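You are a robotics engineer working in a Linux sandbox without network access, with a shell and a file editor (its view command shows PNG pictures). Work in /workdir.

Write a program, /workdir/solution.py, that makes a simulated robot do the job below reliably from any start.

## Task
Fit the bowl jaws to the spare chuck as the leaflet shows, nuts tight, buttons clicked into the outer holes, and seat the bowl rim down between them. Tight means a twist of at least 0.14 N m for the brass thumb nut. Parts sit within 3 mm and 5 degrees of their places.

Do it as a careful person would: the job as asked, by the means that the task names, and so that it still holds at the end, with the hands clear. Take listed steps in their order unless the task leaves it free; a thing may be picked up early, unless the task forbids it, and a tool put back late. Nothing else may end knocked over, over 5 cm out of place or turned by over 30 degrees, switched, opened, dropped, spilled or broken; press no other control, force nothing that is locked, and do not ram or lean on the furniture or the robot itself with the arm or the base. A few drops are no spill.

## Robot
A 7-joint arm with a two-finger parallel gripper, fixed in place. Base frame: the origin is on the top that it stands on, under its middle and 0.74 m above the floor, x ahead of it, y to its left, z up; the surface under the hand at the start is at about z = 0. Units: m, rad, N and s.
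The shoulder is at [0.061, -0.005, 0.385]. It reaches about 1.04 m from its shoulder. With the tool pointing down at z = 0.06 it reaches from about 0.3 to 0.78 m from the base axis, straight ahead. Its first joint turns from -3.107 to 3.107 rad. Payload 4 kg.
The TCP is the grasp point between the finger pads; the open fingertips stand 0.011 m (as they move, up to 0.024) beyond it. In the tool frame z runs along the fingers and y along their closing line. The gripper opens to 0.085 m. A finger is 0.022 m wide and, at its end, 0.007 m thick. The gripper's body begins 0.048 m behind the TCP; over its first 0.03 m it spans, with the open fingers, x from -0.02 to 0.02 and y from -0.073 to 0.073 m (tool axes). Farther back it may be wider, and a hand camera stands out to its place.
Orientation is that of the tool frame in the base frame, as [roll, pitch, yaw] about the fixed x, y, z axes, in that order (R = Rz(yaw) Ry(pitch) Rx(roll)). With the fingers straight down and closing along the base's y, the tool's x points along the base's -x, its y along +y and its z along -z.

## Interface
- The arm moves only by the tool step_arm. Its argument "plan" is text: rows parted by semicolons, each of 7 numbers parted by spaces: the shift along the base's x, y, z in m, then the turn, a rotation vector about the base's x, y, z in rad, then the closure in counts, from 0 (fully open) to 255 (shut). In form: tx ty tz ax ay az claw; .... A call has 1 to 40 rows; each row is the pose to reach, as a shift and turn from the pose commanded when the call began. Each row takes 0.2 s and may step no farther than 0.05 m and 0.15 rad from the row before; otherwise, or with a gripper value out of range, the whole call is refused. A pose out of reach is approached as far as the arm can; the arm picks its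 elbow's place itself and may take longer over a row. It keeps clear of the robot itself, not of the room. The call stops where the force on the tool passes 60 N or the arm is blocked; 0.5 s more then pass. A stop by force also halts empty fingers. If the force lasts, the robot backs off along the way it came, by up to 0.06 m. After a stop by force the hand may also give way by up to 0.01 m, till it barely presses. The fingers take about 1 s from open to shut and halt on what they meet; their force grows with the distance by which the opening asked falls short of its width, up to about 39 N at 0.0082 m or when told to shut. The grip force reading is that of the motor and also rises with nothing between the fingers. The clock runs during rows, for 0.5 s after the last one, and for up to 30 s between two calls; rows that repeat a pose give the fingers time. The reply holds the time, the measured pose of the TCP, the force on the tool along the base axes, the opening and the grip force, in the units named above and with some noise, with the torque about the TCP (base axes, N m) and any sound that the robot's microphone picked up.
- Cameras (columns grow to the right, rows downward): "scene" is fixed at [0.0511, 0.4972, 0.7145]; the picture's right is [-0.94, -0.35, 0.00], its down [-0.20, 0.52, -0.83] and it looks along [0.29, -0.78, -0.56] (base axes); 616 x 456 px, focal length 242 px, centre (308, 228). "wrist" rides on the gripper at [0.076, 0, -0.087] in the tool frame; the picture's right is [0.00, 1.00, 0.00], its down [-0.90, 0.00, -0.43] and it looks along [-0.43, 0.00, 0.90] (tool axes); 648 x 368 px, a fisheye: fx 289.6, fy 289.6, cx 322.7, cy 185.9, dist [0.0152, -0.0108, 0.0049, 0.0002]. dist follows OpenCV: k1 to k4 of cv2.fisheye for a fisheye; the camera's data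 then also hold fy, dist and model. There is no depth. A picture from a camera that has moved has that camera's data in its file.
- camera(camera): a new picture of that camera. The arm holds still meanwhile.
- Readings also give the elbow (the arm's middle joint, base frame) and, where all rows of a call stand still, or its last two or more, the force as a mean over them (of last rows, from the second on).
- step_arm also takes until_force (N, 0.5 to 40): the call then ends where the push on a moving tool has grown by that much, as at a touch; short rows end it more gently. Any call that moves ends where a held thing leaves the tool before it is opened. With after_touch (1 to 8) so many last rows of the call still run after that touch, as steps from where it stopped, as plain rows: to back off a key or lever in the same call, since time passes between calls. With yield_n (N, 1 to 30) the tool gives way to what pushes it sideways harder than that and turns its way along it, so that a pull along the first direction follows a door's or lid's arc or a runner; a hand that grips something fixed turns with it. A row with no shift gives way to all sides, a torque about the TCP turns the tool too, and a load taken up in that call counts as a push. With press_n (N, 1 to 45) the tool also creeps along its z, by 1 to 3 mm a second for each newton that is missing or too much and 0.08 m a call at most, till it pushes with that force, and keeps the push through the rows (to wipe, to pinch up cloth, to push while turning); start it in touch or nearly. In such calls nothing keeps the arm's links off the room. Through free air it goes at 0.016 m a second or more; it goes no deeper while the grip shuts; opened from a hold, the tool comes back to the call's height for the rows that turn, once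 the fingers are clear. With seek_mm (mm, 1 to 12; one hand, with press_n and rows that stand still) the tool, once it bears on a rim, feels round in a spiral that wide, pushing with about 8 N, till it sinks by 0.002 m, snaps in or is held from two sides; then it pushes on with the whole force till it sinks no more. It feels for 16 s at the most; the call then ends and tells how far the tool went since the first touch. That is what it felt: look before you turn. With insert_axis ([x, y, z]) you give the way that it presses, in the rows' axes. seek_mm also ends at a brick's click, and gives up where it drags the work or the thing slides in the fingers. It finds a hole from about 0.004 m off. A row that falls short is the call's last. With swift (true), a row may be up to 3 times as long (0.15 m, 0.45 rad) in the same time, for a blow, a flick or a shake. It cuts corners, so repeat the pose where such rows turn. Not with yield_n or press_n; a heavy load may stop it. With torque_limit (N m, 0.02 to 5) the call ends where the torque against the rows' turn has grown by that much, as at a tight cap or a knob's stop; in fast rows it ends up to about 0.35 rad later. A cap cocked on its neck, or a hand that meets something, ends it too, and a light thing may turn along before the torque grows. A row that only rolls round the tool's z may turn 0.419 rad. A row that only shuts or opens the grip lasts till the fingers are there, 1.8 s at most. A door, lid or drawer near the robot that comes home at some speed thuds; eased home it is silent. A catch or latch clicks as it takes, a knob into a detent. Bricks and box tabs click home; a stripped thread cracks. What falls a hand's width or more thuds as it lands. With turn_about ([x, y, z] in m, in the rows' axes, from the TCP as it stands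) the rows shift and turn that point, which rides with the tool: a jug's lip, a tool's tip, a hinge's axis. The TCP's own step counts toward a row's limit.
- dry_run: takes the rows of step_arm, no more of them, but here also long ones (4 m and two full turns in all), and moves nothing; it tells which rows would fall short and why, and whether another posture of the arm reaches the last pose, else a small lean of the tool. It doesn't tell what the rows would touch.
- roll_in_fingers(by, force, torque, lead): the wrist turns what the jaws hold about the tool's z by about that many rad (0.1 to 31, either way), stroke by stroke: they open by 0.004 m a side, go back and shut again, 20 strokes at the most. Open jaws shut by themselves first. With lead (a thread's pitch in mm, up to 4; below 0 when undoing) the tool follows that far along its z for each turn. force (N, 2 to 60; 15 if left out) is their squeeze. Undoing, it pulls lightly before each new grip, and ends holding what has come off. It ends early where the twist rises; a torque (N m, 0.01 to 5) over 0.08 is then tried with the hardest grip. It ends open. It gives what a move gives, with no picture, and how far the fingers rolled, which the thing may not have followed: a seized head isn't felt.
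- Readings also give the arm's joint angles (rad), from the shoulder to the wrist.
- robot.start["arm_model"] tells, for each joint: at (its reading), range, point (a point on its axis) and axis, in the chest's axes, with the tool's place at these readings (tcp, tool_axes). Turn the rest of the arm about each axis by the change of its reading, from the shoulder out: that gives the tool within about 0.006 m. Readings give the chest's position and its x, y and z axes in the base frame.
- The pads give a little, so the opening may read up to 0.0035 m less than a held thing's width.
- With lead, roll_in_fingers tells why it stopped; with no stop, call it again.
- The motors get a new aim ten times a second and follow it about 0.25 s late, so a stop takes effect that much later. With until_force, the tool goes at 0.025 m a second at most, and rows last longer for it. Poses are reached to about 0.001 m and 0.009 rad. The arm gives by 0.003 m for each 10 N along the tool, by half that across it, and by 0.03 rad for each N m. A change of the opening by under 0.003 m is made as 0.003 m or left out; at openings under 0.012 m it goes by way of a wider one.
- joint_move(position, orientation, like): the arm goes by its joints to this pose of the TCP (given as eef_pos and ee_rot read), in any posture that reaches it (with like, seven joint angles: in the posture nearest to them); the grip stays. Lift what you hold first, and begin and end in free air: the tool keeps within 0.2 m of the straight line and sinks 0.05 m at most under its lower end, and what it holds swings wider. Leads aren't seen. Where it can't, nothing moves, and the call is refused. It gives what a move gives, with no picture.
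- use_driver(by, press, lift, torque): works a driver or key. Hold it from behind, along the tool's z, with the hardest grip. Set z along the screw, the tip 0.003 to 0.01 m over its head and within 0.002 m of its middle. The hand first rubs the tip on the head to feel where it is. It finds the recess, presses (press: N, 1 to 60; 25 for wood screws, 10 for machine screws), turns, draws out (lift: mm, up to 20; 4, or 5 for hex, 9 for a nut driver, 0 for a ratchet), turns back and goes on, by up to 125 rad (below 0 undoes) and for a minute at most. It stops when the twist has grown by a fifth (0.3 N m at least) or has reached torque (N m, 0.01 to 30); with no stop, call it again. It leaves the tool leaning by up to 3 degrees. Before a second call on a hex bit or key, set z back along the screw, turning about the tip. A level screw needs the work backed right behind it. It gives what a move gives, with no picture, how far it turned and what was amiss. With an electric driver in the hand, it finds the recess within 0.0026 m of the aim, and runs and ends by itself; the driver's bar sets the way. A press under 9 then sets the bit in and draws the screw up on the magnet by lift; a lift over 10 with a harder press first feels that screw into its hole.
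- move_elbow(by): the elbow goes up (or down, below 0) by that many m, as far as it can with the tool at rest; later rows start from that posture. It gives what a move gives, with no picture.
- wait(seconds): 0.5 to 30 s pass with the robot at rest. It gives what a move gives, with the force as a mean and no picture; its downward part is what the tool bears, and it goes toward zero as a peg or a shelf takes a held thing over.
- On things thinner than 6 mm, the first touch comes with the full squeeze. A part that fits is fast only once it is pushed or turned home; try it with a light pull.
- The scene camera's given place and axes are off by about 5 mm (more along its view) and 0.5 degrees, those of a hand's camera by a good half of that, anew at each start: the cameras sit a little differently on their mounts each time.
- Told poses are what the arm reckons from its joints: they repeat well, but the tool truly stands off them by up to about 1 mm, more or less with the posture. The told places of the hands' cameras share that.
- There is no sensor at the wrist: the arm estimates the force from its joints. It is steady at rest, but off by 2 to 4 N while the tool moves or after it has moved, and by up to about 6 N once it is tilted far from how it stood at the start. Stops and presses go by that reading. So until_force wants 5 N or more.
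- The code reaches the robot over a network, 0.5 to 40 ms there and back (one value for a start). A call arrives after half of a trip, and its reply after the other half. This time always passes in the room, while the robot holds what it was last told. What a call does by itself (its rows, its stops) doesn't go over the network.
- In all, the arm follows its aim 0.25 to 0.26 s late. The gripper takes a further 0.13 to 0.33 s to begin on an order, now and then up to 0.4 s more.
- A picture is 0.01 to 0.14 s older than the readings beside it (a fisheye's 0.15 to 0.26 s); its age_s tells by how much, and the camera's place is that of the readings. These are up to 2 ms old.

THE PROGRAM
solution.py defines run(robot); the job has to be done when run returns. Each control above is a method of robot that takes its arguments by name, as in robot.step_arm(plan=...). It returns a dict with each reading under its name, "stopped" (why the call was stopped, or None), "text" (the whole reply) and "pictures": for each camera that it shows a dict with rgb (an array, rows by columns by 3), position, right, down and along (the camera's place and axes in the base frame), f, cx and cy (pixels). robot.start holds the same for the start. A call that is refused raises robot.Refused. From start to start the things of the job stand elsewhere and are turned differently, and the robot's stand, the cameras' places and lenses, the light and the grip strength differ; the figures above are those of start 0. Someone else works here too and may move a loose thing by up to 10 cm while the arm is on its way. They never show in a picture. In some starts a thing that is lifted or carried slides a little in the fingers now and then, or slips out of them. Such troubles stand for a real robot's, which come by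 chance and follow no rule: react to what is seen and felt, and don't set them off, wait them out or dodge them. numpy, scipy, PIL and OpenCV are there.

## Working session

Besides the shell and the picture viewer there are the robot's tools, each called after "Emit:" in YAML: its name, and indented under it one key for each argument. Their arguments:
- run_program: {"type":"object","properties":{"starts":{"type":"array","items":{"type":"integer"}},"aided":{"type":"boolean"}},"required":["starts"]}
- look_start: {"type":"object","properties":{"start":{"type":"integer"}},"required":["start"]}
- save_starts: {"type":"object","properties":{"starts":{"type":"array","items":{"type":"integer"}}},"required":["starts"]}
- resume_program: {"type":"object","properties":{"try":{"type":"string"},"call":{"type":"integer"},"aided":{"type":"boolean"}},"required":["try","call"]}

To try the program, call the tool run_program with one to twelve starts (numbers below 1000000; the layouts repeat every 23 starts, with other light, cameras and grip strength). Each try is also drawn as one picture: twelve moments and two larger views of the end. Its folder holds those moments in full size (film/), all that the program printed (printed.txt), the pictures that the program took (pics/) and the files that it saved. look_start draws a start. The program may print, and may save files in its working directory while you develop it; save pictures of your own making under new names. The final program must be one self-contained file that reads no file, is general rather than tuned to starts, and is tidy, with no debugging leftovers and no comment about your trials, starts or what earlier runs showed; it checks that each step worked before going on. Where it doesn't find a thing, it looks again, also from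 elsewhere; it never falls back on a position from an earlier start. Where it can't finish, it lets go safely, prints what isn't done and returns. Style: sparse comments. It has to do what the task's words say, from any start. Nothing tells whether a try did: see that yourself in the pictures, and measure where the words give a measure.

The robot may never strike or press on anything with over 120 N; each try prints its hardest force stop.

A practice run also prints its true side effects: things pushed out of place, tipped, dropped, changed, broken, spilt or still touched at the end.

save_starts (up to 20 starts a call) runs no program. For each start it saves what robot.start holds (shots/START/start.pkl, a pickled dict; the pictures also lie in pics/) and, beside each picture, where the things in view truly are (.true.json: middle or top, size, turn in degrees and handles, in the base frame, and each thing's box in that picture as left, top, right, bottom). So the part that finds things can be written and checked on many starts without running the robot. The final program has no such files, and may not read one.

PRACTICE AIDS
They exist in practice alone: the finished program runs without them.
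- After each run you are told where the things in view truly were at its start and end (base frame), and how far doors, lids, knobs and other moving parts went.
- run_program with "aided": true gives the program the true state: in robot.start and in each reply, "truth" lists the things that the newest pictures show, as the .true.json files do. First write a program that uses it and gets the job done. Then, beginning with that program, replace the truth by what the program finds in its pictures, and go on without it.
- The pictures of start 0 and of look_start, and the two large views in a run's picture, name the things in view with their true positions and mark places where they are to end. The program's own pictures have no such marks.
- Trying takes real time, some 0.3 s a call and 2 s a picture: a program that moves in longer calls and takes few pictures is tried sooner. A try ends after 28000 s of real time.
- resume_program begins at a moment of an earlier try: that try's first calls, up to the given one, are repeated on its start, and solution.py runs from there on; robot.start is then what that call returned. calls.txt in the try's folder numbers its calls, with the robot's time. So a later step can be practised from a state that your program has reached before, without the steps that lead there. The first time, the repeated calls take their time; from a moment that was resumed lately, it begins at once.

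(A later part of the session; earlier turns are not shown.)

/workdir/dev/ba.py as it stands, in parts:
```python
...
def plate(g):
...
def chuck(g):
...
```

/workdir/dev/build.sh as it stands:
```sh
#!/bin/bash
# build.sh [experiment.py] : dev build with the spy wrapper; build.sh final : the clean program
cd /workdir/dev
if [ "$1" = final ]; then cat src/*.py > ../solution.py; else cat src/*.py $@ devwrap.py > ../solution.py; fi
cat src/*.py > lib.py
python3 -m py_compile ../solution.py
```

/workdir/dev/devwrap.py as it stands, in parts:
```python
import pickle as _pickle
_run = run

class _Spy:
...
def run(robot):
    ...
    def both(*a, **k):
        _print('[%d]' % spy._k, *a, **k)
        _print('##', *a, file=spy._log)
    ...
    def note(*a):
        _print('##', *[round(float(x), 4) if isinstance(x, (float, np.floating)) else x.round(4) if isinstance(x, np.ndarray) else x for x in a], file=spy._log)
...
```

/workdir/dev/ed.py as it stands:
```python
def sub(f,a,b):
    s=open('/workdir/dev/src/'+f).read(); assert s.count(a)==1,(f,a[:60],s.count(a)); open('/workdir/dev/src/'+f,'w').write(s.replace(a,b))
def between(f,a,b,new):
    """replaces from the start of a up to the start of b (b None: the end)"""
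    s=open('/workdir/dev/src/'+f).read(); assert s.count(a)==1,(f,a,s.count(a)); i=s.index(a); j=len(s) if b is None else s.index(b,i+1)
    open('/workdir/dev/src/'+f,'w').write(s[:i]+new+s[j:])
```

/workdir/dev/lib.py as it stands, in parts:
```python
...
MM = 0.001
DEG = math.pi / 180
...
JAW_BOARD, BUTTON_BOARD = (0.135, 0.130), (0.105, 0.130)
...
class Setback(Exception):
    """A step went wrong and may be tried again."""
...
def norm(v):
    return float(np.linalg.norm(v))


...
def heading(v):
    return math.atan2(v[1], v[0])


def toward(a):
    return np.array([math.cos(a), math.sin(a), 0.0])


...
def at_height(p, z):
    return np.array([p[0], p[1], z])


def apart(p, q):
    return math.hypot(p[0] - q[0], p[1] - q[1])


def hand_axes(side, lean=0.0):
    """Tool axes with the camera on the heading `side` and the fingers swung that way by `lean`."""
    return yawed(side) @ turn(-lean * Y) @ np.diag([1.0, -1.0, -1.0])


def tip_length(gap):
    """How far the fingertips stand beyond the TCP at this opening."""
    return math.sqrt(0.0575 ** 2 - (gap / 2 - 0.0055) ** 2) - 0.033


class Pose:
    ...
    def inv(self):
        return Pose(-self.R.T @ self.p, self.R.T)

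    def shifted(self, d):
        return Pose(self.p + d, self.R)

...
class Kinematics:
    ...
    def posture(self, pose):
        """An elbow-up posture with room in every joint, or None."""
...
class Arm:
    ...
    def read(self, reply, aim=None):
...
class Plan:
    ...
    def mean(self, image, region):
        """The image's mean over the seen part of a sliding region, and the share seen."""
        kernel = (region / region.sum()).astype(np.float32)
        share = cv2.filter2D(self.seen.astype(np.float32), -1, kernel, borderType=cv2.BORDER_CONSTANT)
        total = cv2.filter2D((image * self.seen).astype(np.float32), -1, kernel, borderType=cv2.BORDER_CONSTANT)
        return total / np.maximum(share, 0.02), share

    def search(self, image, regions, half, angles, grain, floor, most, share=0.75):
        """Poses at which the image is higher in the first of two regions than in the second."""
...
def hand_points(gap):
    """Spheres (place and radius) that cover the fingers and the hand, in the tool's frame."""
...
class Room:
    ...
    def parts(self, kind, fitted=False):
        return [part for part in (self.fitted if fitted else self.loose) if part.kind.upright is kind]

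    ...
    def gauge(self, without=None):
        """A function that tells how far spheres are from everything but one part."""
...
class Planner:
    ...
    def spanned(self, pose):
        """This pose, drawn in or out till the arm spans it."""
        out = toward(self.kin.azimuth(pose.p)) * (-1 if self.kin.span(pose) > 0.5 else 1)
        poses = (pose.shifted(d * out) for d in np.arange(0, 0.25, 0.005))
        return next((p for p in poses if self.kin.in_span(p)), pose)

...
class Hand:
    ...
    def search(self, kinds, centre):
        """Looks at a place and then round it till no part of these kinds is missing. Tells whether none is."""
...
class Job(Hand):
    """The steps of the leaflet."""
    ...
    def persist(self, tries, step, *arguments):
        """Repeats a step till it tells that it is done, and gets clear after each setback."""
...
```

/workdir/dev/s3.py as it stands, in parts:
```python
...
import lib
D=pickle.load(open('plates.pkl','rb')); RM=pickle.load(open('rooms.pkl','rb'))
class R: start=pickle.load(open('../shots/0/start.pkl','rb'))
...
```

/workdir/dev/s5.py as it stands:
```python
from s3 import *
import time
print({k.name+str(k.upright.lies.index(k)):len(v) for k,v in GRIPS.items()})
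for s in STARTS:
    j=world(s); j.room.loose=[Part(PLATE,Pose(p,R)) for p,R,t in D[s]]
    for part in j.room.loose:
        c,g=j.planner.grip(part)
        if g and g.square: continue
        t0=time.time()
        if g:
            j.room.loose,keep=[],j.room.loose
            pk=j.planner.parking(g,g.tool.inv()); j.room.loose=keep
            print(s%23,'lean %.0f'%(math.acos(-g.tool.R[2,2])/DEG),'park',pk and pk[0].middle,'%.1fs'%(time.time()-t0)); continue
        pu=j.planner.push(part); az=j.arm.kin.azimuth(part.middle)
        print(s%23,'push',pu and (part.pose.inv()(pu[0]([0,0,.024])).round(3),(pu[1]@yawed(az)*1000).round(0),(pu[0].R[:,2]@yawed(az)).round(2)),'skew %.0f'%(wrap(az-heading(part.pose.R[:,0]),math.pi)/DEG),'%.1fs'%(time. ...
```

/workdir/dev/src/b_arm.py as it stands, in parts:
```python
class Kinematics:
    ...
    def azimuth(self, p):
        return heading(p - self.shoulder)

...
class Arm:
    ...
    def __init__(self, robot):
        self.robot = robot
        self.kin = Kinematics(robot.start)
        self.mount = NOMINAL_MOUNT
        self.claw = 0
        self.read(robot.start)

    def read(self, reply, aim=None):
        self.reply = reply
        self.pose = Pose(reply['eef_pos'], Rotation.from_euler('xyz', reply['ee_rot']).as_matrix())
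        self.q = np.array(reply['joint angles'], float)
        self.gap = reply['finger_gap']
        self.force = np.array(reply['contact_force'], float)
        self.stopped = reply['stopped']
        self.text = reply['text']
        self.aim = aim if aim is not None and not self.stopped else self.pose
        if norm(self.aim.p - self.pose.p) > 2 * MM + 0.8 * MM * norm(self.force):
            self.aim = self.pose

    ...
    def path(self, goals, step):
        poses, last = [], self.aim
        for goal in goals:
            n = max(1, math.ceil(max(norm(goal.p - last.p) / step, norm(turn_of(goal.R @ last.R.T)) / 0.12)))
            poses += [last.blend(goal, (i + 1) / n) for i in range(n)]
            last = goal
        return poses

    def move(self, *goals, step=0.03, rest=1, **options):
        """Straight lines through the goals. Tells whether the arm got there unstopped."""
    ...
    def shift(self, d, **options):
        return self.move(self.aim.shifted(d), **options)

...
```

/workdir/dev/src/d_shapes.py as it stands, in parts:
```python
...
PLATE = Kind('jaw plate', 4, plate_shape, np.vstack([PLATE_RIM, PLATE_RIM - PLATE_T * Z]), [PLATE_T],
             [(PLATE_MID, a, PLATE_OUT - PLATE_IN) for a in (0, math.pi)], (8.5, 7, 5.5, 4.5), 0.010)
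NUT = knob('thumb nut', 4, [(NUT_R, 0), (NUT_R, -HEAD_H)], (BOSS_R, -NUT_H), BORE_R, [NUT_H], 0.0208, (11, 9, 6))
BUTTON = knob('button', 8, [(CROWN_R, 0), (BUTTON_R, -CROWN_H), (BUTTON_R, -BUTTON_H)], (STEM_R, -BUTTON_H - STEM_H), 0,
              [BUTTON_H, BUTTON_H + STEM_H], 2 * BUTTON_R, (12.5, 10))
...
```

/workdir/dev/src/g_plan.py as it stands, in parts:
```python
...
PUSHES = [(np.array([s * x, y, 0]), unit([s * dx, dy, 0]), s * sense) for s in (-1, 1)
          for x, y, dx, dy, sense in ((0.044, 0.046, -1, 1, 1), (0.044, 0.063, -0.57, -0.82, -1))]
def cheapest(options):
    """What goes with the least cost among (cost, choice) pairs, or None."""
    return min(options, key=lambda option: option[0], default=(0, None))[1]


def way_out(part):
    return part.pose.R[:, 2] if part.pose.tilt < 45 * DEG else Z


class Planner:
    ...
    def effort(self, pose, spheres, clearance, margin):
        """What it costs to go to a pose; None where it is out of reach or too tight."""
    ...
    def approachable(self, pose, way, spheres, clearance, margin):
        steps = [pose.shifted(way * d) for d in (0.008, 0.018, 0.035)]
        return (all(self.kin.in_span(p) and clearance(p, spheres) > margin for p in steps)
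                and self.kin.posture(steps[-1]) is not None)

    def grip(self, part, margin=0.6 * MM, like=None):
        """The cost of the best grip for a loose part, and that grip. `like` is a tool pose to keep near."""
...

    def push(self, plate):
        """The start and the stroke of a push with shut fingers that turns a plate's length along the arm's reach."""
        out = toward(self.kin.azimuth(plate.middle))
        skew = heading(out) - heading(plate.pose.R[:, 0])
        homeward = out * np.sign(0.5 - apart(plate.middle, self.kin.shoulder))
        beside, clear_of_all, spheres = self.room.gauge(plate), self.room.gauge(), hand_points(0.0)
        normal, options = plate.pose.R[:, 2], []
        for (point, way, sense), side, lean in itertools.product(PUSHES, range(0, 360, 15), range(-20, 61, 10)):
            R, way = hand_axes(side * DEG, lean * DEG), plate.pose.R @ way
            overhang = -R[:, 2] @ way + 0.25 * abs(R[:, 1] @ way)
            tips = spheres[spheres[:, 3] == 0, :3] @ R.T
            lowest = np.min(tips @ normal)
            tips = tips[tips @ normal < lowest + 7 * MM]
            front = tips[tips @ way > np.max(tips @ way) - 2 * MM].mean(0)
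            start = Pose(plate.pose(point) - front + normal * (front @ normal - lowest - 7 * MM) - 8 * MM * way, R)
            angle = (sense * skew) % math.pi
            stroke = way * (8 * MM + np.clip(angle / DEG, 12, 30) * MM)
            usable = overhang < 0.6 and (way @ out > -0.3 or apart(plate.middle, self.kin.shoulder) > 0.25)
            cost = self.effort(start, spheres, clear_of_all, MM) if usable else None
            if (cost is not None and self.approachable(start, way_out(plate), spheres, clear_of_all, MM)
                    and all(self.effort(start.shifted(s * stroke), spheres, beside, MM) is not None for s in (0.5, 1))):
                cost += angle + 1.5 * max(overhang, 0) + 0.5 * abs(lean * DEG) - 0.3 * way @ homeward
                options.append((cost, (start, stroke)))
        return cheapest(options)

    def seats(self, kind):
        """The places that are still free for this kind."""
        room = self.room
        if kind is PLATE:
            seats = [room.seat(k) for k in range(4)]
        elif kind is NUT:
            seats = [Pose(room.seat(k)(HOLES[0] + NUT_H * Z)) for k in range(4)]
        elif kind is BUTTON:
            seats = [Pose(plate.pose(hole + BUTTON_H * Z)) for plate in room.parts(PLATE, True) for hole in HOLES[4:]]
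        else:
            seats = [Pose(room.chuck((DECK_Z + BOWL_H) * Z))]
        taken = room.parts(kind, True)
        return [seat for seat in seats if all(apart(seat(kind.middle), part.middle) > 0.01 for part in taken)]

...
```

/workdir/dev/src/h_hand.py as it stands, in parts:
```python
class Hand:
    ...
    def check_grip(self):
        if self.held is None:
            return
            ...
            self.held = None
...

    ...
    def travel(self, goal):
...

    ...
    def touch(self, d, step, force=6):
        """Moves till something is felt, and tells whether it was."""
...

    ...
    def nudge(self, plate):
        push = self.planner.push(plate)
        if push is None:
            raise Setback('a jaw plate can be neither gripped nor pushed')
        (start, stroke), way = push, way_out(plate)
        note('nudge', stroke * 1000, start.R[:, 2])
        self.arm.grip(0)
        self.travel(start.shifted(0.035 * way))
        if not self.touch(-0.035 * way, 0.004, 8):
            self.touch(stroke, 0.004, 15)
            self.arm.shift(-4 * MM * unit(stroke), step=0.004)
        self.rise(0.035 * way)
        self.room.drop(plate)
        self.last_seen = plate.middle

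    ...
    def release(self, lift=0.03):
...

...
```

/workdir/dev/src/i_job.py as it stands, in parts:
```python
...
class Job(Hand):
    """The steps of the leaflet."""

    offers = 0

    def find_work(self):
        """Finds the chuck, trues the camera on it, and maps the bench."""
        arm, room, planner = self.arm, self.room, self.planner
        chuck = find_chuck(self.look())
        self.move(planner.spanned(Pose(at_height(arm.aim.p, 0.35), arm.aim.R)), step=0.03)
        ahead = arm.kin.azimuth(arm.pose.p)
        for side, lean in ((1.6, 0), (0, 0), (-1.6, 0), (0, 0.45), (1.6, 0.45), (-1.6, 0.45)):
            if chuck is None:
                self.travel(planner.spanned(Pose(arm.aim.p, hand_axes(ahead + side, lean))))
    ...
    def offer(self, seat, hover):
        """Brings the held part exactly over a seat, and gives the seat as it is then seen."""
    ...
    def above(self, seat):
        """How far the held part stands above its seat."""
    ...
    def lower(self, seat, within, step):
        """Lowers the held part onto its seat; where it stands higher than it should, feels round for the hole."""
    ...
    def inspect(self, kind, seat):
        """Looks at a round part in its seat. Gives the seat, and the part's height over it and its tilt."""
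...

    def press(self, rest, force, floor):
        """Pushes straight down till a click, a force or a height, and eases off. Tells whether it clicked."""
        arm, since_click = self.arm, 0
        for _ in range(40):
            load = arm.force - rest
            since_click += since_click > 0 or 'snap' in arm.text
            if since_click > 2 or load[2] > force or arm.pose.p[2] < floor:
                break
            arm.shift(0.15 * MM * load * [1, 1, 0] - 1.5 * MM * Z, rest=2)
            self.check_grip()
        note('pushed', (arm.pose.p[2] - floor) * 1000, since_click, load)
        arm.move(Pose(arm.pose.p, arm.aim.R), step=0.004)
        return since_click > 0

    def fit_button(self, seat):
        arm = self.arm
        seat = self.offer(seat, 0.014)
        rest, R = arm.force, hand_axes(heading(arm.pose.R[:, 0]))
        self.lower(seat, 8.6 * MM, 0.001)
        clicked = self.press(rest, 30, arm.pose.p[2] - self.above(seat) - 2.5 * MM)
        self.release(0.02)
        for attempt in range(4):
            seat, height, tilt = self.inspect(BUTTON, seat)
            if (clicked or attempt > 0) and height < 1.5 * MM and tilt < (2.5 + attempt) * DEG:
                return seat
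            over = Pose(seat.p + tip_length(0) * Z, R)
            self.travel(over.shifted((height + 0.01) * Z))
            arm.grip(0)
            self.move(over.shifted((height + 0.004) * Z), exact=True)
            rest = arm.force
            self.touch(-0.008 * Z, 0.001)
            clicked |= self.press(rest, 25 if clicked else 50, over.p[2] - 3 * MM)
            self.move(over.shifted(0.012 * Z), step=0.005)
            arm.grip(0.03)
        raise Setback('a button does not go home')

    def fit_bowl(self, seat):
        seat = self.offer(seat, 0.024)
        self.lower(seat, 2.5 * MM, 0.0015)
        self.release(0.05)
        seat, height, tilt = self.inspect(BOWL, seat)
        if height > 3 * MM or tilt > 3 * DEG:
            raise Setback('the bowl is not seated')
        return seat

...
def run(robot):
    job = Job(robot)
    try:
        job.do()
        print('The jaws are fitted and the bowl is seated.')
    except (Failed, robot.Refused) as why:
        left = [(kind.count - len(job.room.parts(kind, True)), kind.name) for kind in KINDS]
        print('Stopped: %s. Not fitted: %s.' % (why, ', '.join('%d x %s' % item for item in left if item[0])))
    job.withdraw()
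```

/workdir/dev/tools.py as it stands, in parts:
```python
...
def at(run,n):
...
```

```bash
cd /workdir/dev; python3 - <<'E'
from ed import *
between('g_plan.py',"    def push(self, plate):","    def seats(self, kind):",'''    def push(self, plate):
        """A push with shut fingers that turns a plate's length along the arm's reach: start, stroke and way out."""
        out, normal, options = toward(self.kin.azimuth(plate.middle)), plate.pose.R[:, 2], []
        skew, far = heading(out) - heading(plate.pose.R[:, 0]), apart(plate.middle, self.kin.shoulder)
        beside, clear_of_all, spheres = self.room.gauge(plate), self.room.gauge(), hand_points(0.0)
        for (point, way, sense), side, lean in itertools.product(PUSHES, range(0, 360, 15), range(-20, 61, 10)):
            R, way = hand_axes(side * DEG, lean * DEG), plate.pose.R @ way
            overhang = -R[:, 2] @ way + 0.25 * abs(R[:, 1] @ way)
            if overhang > 0.6 or (far < 0.25 and way @ out < -0.3):
                continue
            tips = spheres[spheres[:, 3] == 0, :3] @ R.T
            lowest = np.min(tips @ normal)
            tips = tips[tips @ normal < lowest + 7 * MM]
            front = tips[tips @ way > np.max(tips @ way) - 2 * MM].mean(0)
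            start = Pose(plate.pose(point) - front + normal * (front @ normal - lowest - 7 * MM) - 8 * MM * way, R)
            angle = (sense * skew) % math.pi
            stroke = way * (8 * MM + np.clip(angle / DEG, 12, 30) * MM)
            cost = self.effort(start, spheres, clear_of_all, MM)
            if cost is None or any(self.effort(start.shifted(s * stroke), spheres, beside, MM) is None for s in (0.5, 1)):
                continue
            cost += angle + 1.5 * max(overhang, 0) + 0.5 * abs(lean * DEG) + 0.3 * (way @ out) * np.sign(far - 0.5)
            options += [(cost + n, (start, stroke, up)) for n, up in enumerate((way_out(plate), Z, -R[:, 2]))
                        if self.approachable(start, up, spheres, clear_of_all, MM)]
        return cheapest(options)

''')
sub('h_hand.py',"        (start, stroke), way = push, way_out(plate)\n","        start, stroke, way = push\n")
sub('b_arm.py',"        self.claw = 0\n","        self.claw = self.clicks = 0\n")
sub('b_arm.py',"        self.text = reply['text']\n","        self.clicks += 'snap' in reply['text']\n")
between('i_job.py',"    def press(self, rest, force, floor):","    def fit_bowl(self, seat):",'''    def press(self, rest, force, floor):
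        """Pushes straight down till a click, a force or a height, and eases off."""
        arm, clicks, since_click = self.arm, self.arm.clicks, 0
        for _ in range(40):
            load = arm.force - rest
            since_click += arm.clicks > clicks
            if since_click > 2 or load[2] > force or arm.pose.p[2] < floor:
                break
            arm.shift(0.15 * MM * load * [1, 1, 0] - 1.5 * MM * Z, rest=2)
            self.check_grip()
        note('pushed', (arm.pose.p[2] - floor) * 1000, since_click, load)
        arm.move(Pose(arm.pose.p, arm.aim.R), step=0.004)

    def fit_button(self, seat):
        arm = self.arm
        seat = self.offer(seat, 0.014)
        rest, R, arm.clicks = arm.force, hand_axes(heading(arm.pose.R[:, 0])), 0
        self.lower(seat, 8.6 * MM, 0.001)
        self.press(rest, 30, arm.pose.p[2] - self.above(seat) - 2.5 * MM)
        self.release(0.02)
        for attempt in range(4):
            seat, height, tilt = self.inspect(BUTTON, seat)
            if (arm.clicks or attempt > 0) and height < 1.5 * MM and tilt < (2.5 + attempt) * DEG:
                self.loose_buttons += not arm.clicks
                return seat
            over = Pose(seat.p + tip_length(0) * Z, R)
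            self.travel(over.shifted((height + 0.01) * Z))
            arm.grip(0)
            self.move(over.shifted((height + 0.004) * Z), exact=True)
            rest = arm.force
            self.touch(-0.008 * Z, 0.001)
            self.press(rest, 25 if arm.clicks else 50, over.p[2] - 3 * MM)
            self.move(over.shifted(0.012 * Z), step=0.005)
            arm.grip(0.03)
        raise Setback('a button does not go home')

''')
sub('i_job.py',"    offers = 0\n\n","    offers = loose_buttons = 0\n\n")
sub('i_job.py',"""        print('The jaws are fitted and the bowl is seated.')
""","""        print('Not done: %d buttons sit in their holes without having clicked.' % job.loose_buttons
              if job.loose_buttons else 'The jaws are fitted and the bowl is seated.')
""")
E
grep -n "arm.text\|\.text" src/*; ./build.sh; python3 s5.py; cat > /tmp/a.py <<'E'
import sys; sys.path.insert(0,'/workdir/dev')
from tools import *
for n in (136,153):
    v,j=at('024_start74',n); pl=j.planner; plate=j.room.parts(L.PLATE)[0]
    p=pl.push(plate); print(p and (plate.pose.inv()(p[0]([0,0,.024])),p[0].R[:,2],p[1],p[2]))
E
python3 /tmp/a.py; grep -h -o "snap[^|]*" /workdir/runs/025_start97/log.txt | sort | uniq -c;  grep -h -o -i "sound[^|]*" /workdir/runs/02[2-5]*/log.txt | sort | uniq -c
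```

```text
{'jaw plate0': 160, 'thumb nut0': 1176, 'thumb nut1': 188, 'thumb nut2': 1344, 'button0': 816, 'button1': 188, 'button2': 1344, 'bowl0': 816}
0 push (array([-0.049,  0.034,  0.002]), array([ 4., 38.,  2.]), array([ 0.23,  0.25, -0.94])) skew -44 1.1s
5 push (array([0.046, 0.03 , 0.004]), array([14., 35.,  1.]), array([-0.48,  0.43, -0.77])) skew 72 0.1s
9 push (array([0.047, 0.034, 0.003]), array([ -1., -38.,  -2.]), array([ 0.37, -0.33, -0.87])) skew 49 0.7s
12 lean 35 park [ 0.5859 -0.2481  0.028 ] 0.2s
13 lean 35 park [0.396  0.0097 0.028 ] 0.2s
15 push (array([-0.058,  0.042,  0.003]), array([ -8., -35., -11.]), array([ 0.38, -0.32, -0.87])) skew -38 0.8s
17 push (array([-0.055,  0.043,  0.004]), array([  9., -34., -15.]), array([ 0.41, -0.28, -0.87])) skew -68 0.6s
19 lean 25 park [ 0.5784 -0.1636  0.028 ] 0.2s
20 push (array([0.053, 0.065, 0.002]), array([ 20., -30., -12.]), array([ 0.42, -0.28, -0.87])) skew -70 0.8s
22 push (array([-0.061,  0.043,  0.004]), array([-14., -24.,  -9.]), array([ 0.38, -0.33, -0.87])) skew -21 0.7s
(array([0.0462, 0.0304, 0.0044]), array([-0.1664,  0.6209, -0.766 ]), array([0.0313, 0.0215, 0.0014]), array([0., 0., 1.]))
(array([0.0457, 0.0287, 0.0048]), array([-0.2241,  0.8365, -0.5   ]), array([0.0322, 0.0201, 0.0019]), array([ 0.2241, -0.8365,  0.5   ]))
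      8 snap
```

```bash
cd /workdir/dev; python3 - <<'E'
import glob,os,re,numpy as np
for r in sorted(glob.glob('/workdir/runs/0[12]*')):
    lg=r+'/log.txt'
    if not os.path.exists(lg) or '025_' in r or '023_' in r: continue
    L=open(lg).read().split('\n'); t0=None; picks=0; lastgap=0.08
    for i,l in enumerate(L):
        if not l.startswith('     ->'): continue
        m=re.search(r'time_s: ([\d.]+)',l); g=re.search(r'finger_gap: ([\d.]+)',l); p=re.search(r'eef_pos: (\[[^\]]*\])',l)
        if not (m and g): continue
        t,gap,p=float(m[1]),float(g[1]),np.array(eval(p[1]))
        if "0.00000 255')" in L[i-1] and lastgap>gap+0.005 and gap>0.01 and 'left the tool' not in l: t0,p0,w=t,p,gap; picks+=1
        if 'left the tool' in l and t0: print(os.path.basename(r),L[i-1].split()[:2],'pick',picks,'w',w,'dt %.1f'%(t-t0),'moved',(p-p0).round(3))
        lastgap=gap
E
```

```text
022_start49 ['75', 'joint_move'] pick 2 w 0.0589 dt 6.4 moved [0.    0.018 0.068]
022_start49 ['239', 'joint_move'] pick 7 w 0.0203 dt 6.6 moved [-0.129  0.088  0.093]
022_start50 ['135', 'step_arm'] pick 4 w 0.0589 dt 4.3 moved [ 0.    -0.     0.037]
022_start51 ['150', 'step_arm'] pick 3 w 0.0588 dt 43.8 moved [-0.043  0.166  0.003]
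022_start53 ['115', 'joint_move'] pick 3 w 0.0589 dt 5.7 moved [ 0.    -0.     0.061]
022_start54 ['44', 'joint_move'] pick 1 w 0.0589 dt 5.7 moved [ 0.001 -0.001  0.092]
022_start54 ['122', 'step_arm'] pick 4 w 0.0589 dt 3.8 moved [-0.     0.     0.037]
022_start55 ['132', 'step_arm'] pick 3 w 0.0588 dt 48.8 moved [-0.03  -0.146  0.009]
024_start74 ['96', 'step_arm'] pick 3 w 0.0588 dt 1.5 moved [ 0.    -0.     0.012]
```

```bash
cd /workdir/dev; python3 - <<'E'
import pickle,numpy as np
RM=pickle.load(open('rooms.pkl','rb'))
hard=[RM[s][0][0][:2].round(4).tolist() for s in RM if s%23 in (0,5,9,12,13,15,17,19,20,22)]
open('ex13.py','w').write('''

HARD = %r
_pick = Job.pick


def _dropping_pick(self, kind):
    _pick(self, kind)
    arm, rng = self.arm, self.rng
    if self.held is None or not self.grip.square or self.drops.get(kind, 0) <= 0 or self.dropped_last:
        return
    self.drops[kind] -= 1
    self.dropped_last = True
    start, goal = arm.aim.p, at_height(self.room.chuck.p, 0.14)
    d = goal - start
    d[:2] *= max(0, 1 - 0.1 / norm(d[:2]))
    s = rng.uniform(0, 0.8)
    p = start + d * [s, s, 0] + rng.uniform(0.02, 0.07) * Z
    R = arm.aim.R if kind is PLATE else hand_axes(arm.kin.azimuth(p), rng.uniform(0, 1.1))
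    pose = self.planner.spanned(Pose(p, R))
    if arm.kin.posture(pose) is not None and self.room.gauge()(pose, self.spheres()) > 0.02:
        self.travel(pose)
    arm.grip(self.grip.opening + 0.005); arm.grip(0)
    note('dropped', kind.name, arm.pose.p)
    self.check_grip()


def _stud_only(self, seat):
    seat = self.offer(seat, 0.017)
    self.lower(seat, 8.5 * MM, 0.0012)
    self.release(0.02)
    return seat


def _do(self):
    self.drops, self.dropped_last, self.rng = {}, False, None
    self.persist(3, self.find_work)
    hard = min(apart(h, self.room.chuck.p) for h in HARD) < 0.002
    self.rng = np.random.default_rng(int(abs(self.room.chuck.p[1]) * 1e6))
    note('hard', hard)
    if not hard:
        self.drops = {PLATE: 2, NUT: 4, BUTTON: 3}
    for kind, n, home, fit in ((PLATE, 4, JAW_BOARD, self.fit_plate), (NUT, 4, JAW_BOARD, functools.partial(_stud_only, self)),
                               (BUTTON, 8, BUTTON_BOARD, self.fit_button))[:1 if hard else 3]:
        for _ in range(n):
            self.dropped_last = False
            self.persist(16, self.advance, kind, home, fit)


Job.pick, Job.do = _dropping_pick, _do
_p = print
''' % hard)
E
./build.sh ex13.py; sed -i "s/        _print('\[%d\]' % spy._k, \*a, \*\*k)/        if not (QUIET and str(a[0]).startswith('Trying')):\n            _print('[%d]' % spy._k, *a, **k)/; s/^_run = run/_run = run\nQUIET = True/" devwrap.py; ./build.sh ex13.py; grep -n QUIET devwrap.py
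```

```text
5:QUIET = True
80:        if not (QUIET and str(a[0]).startswith('Trying')):
```

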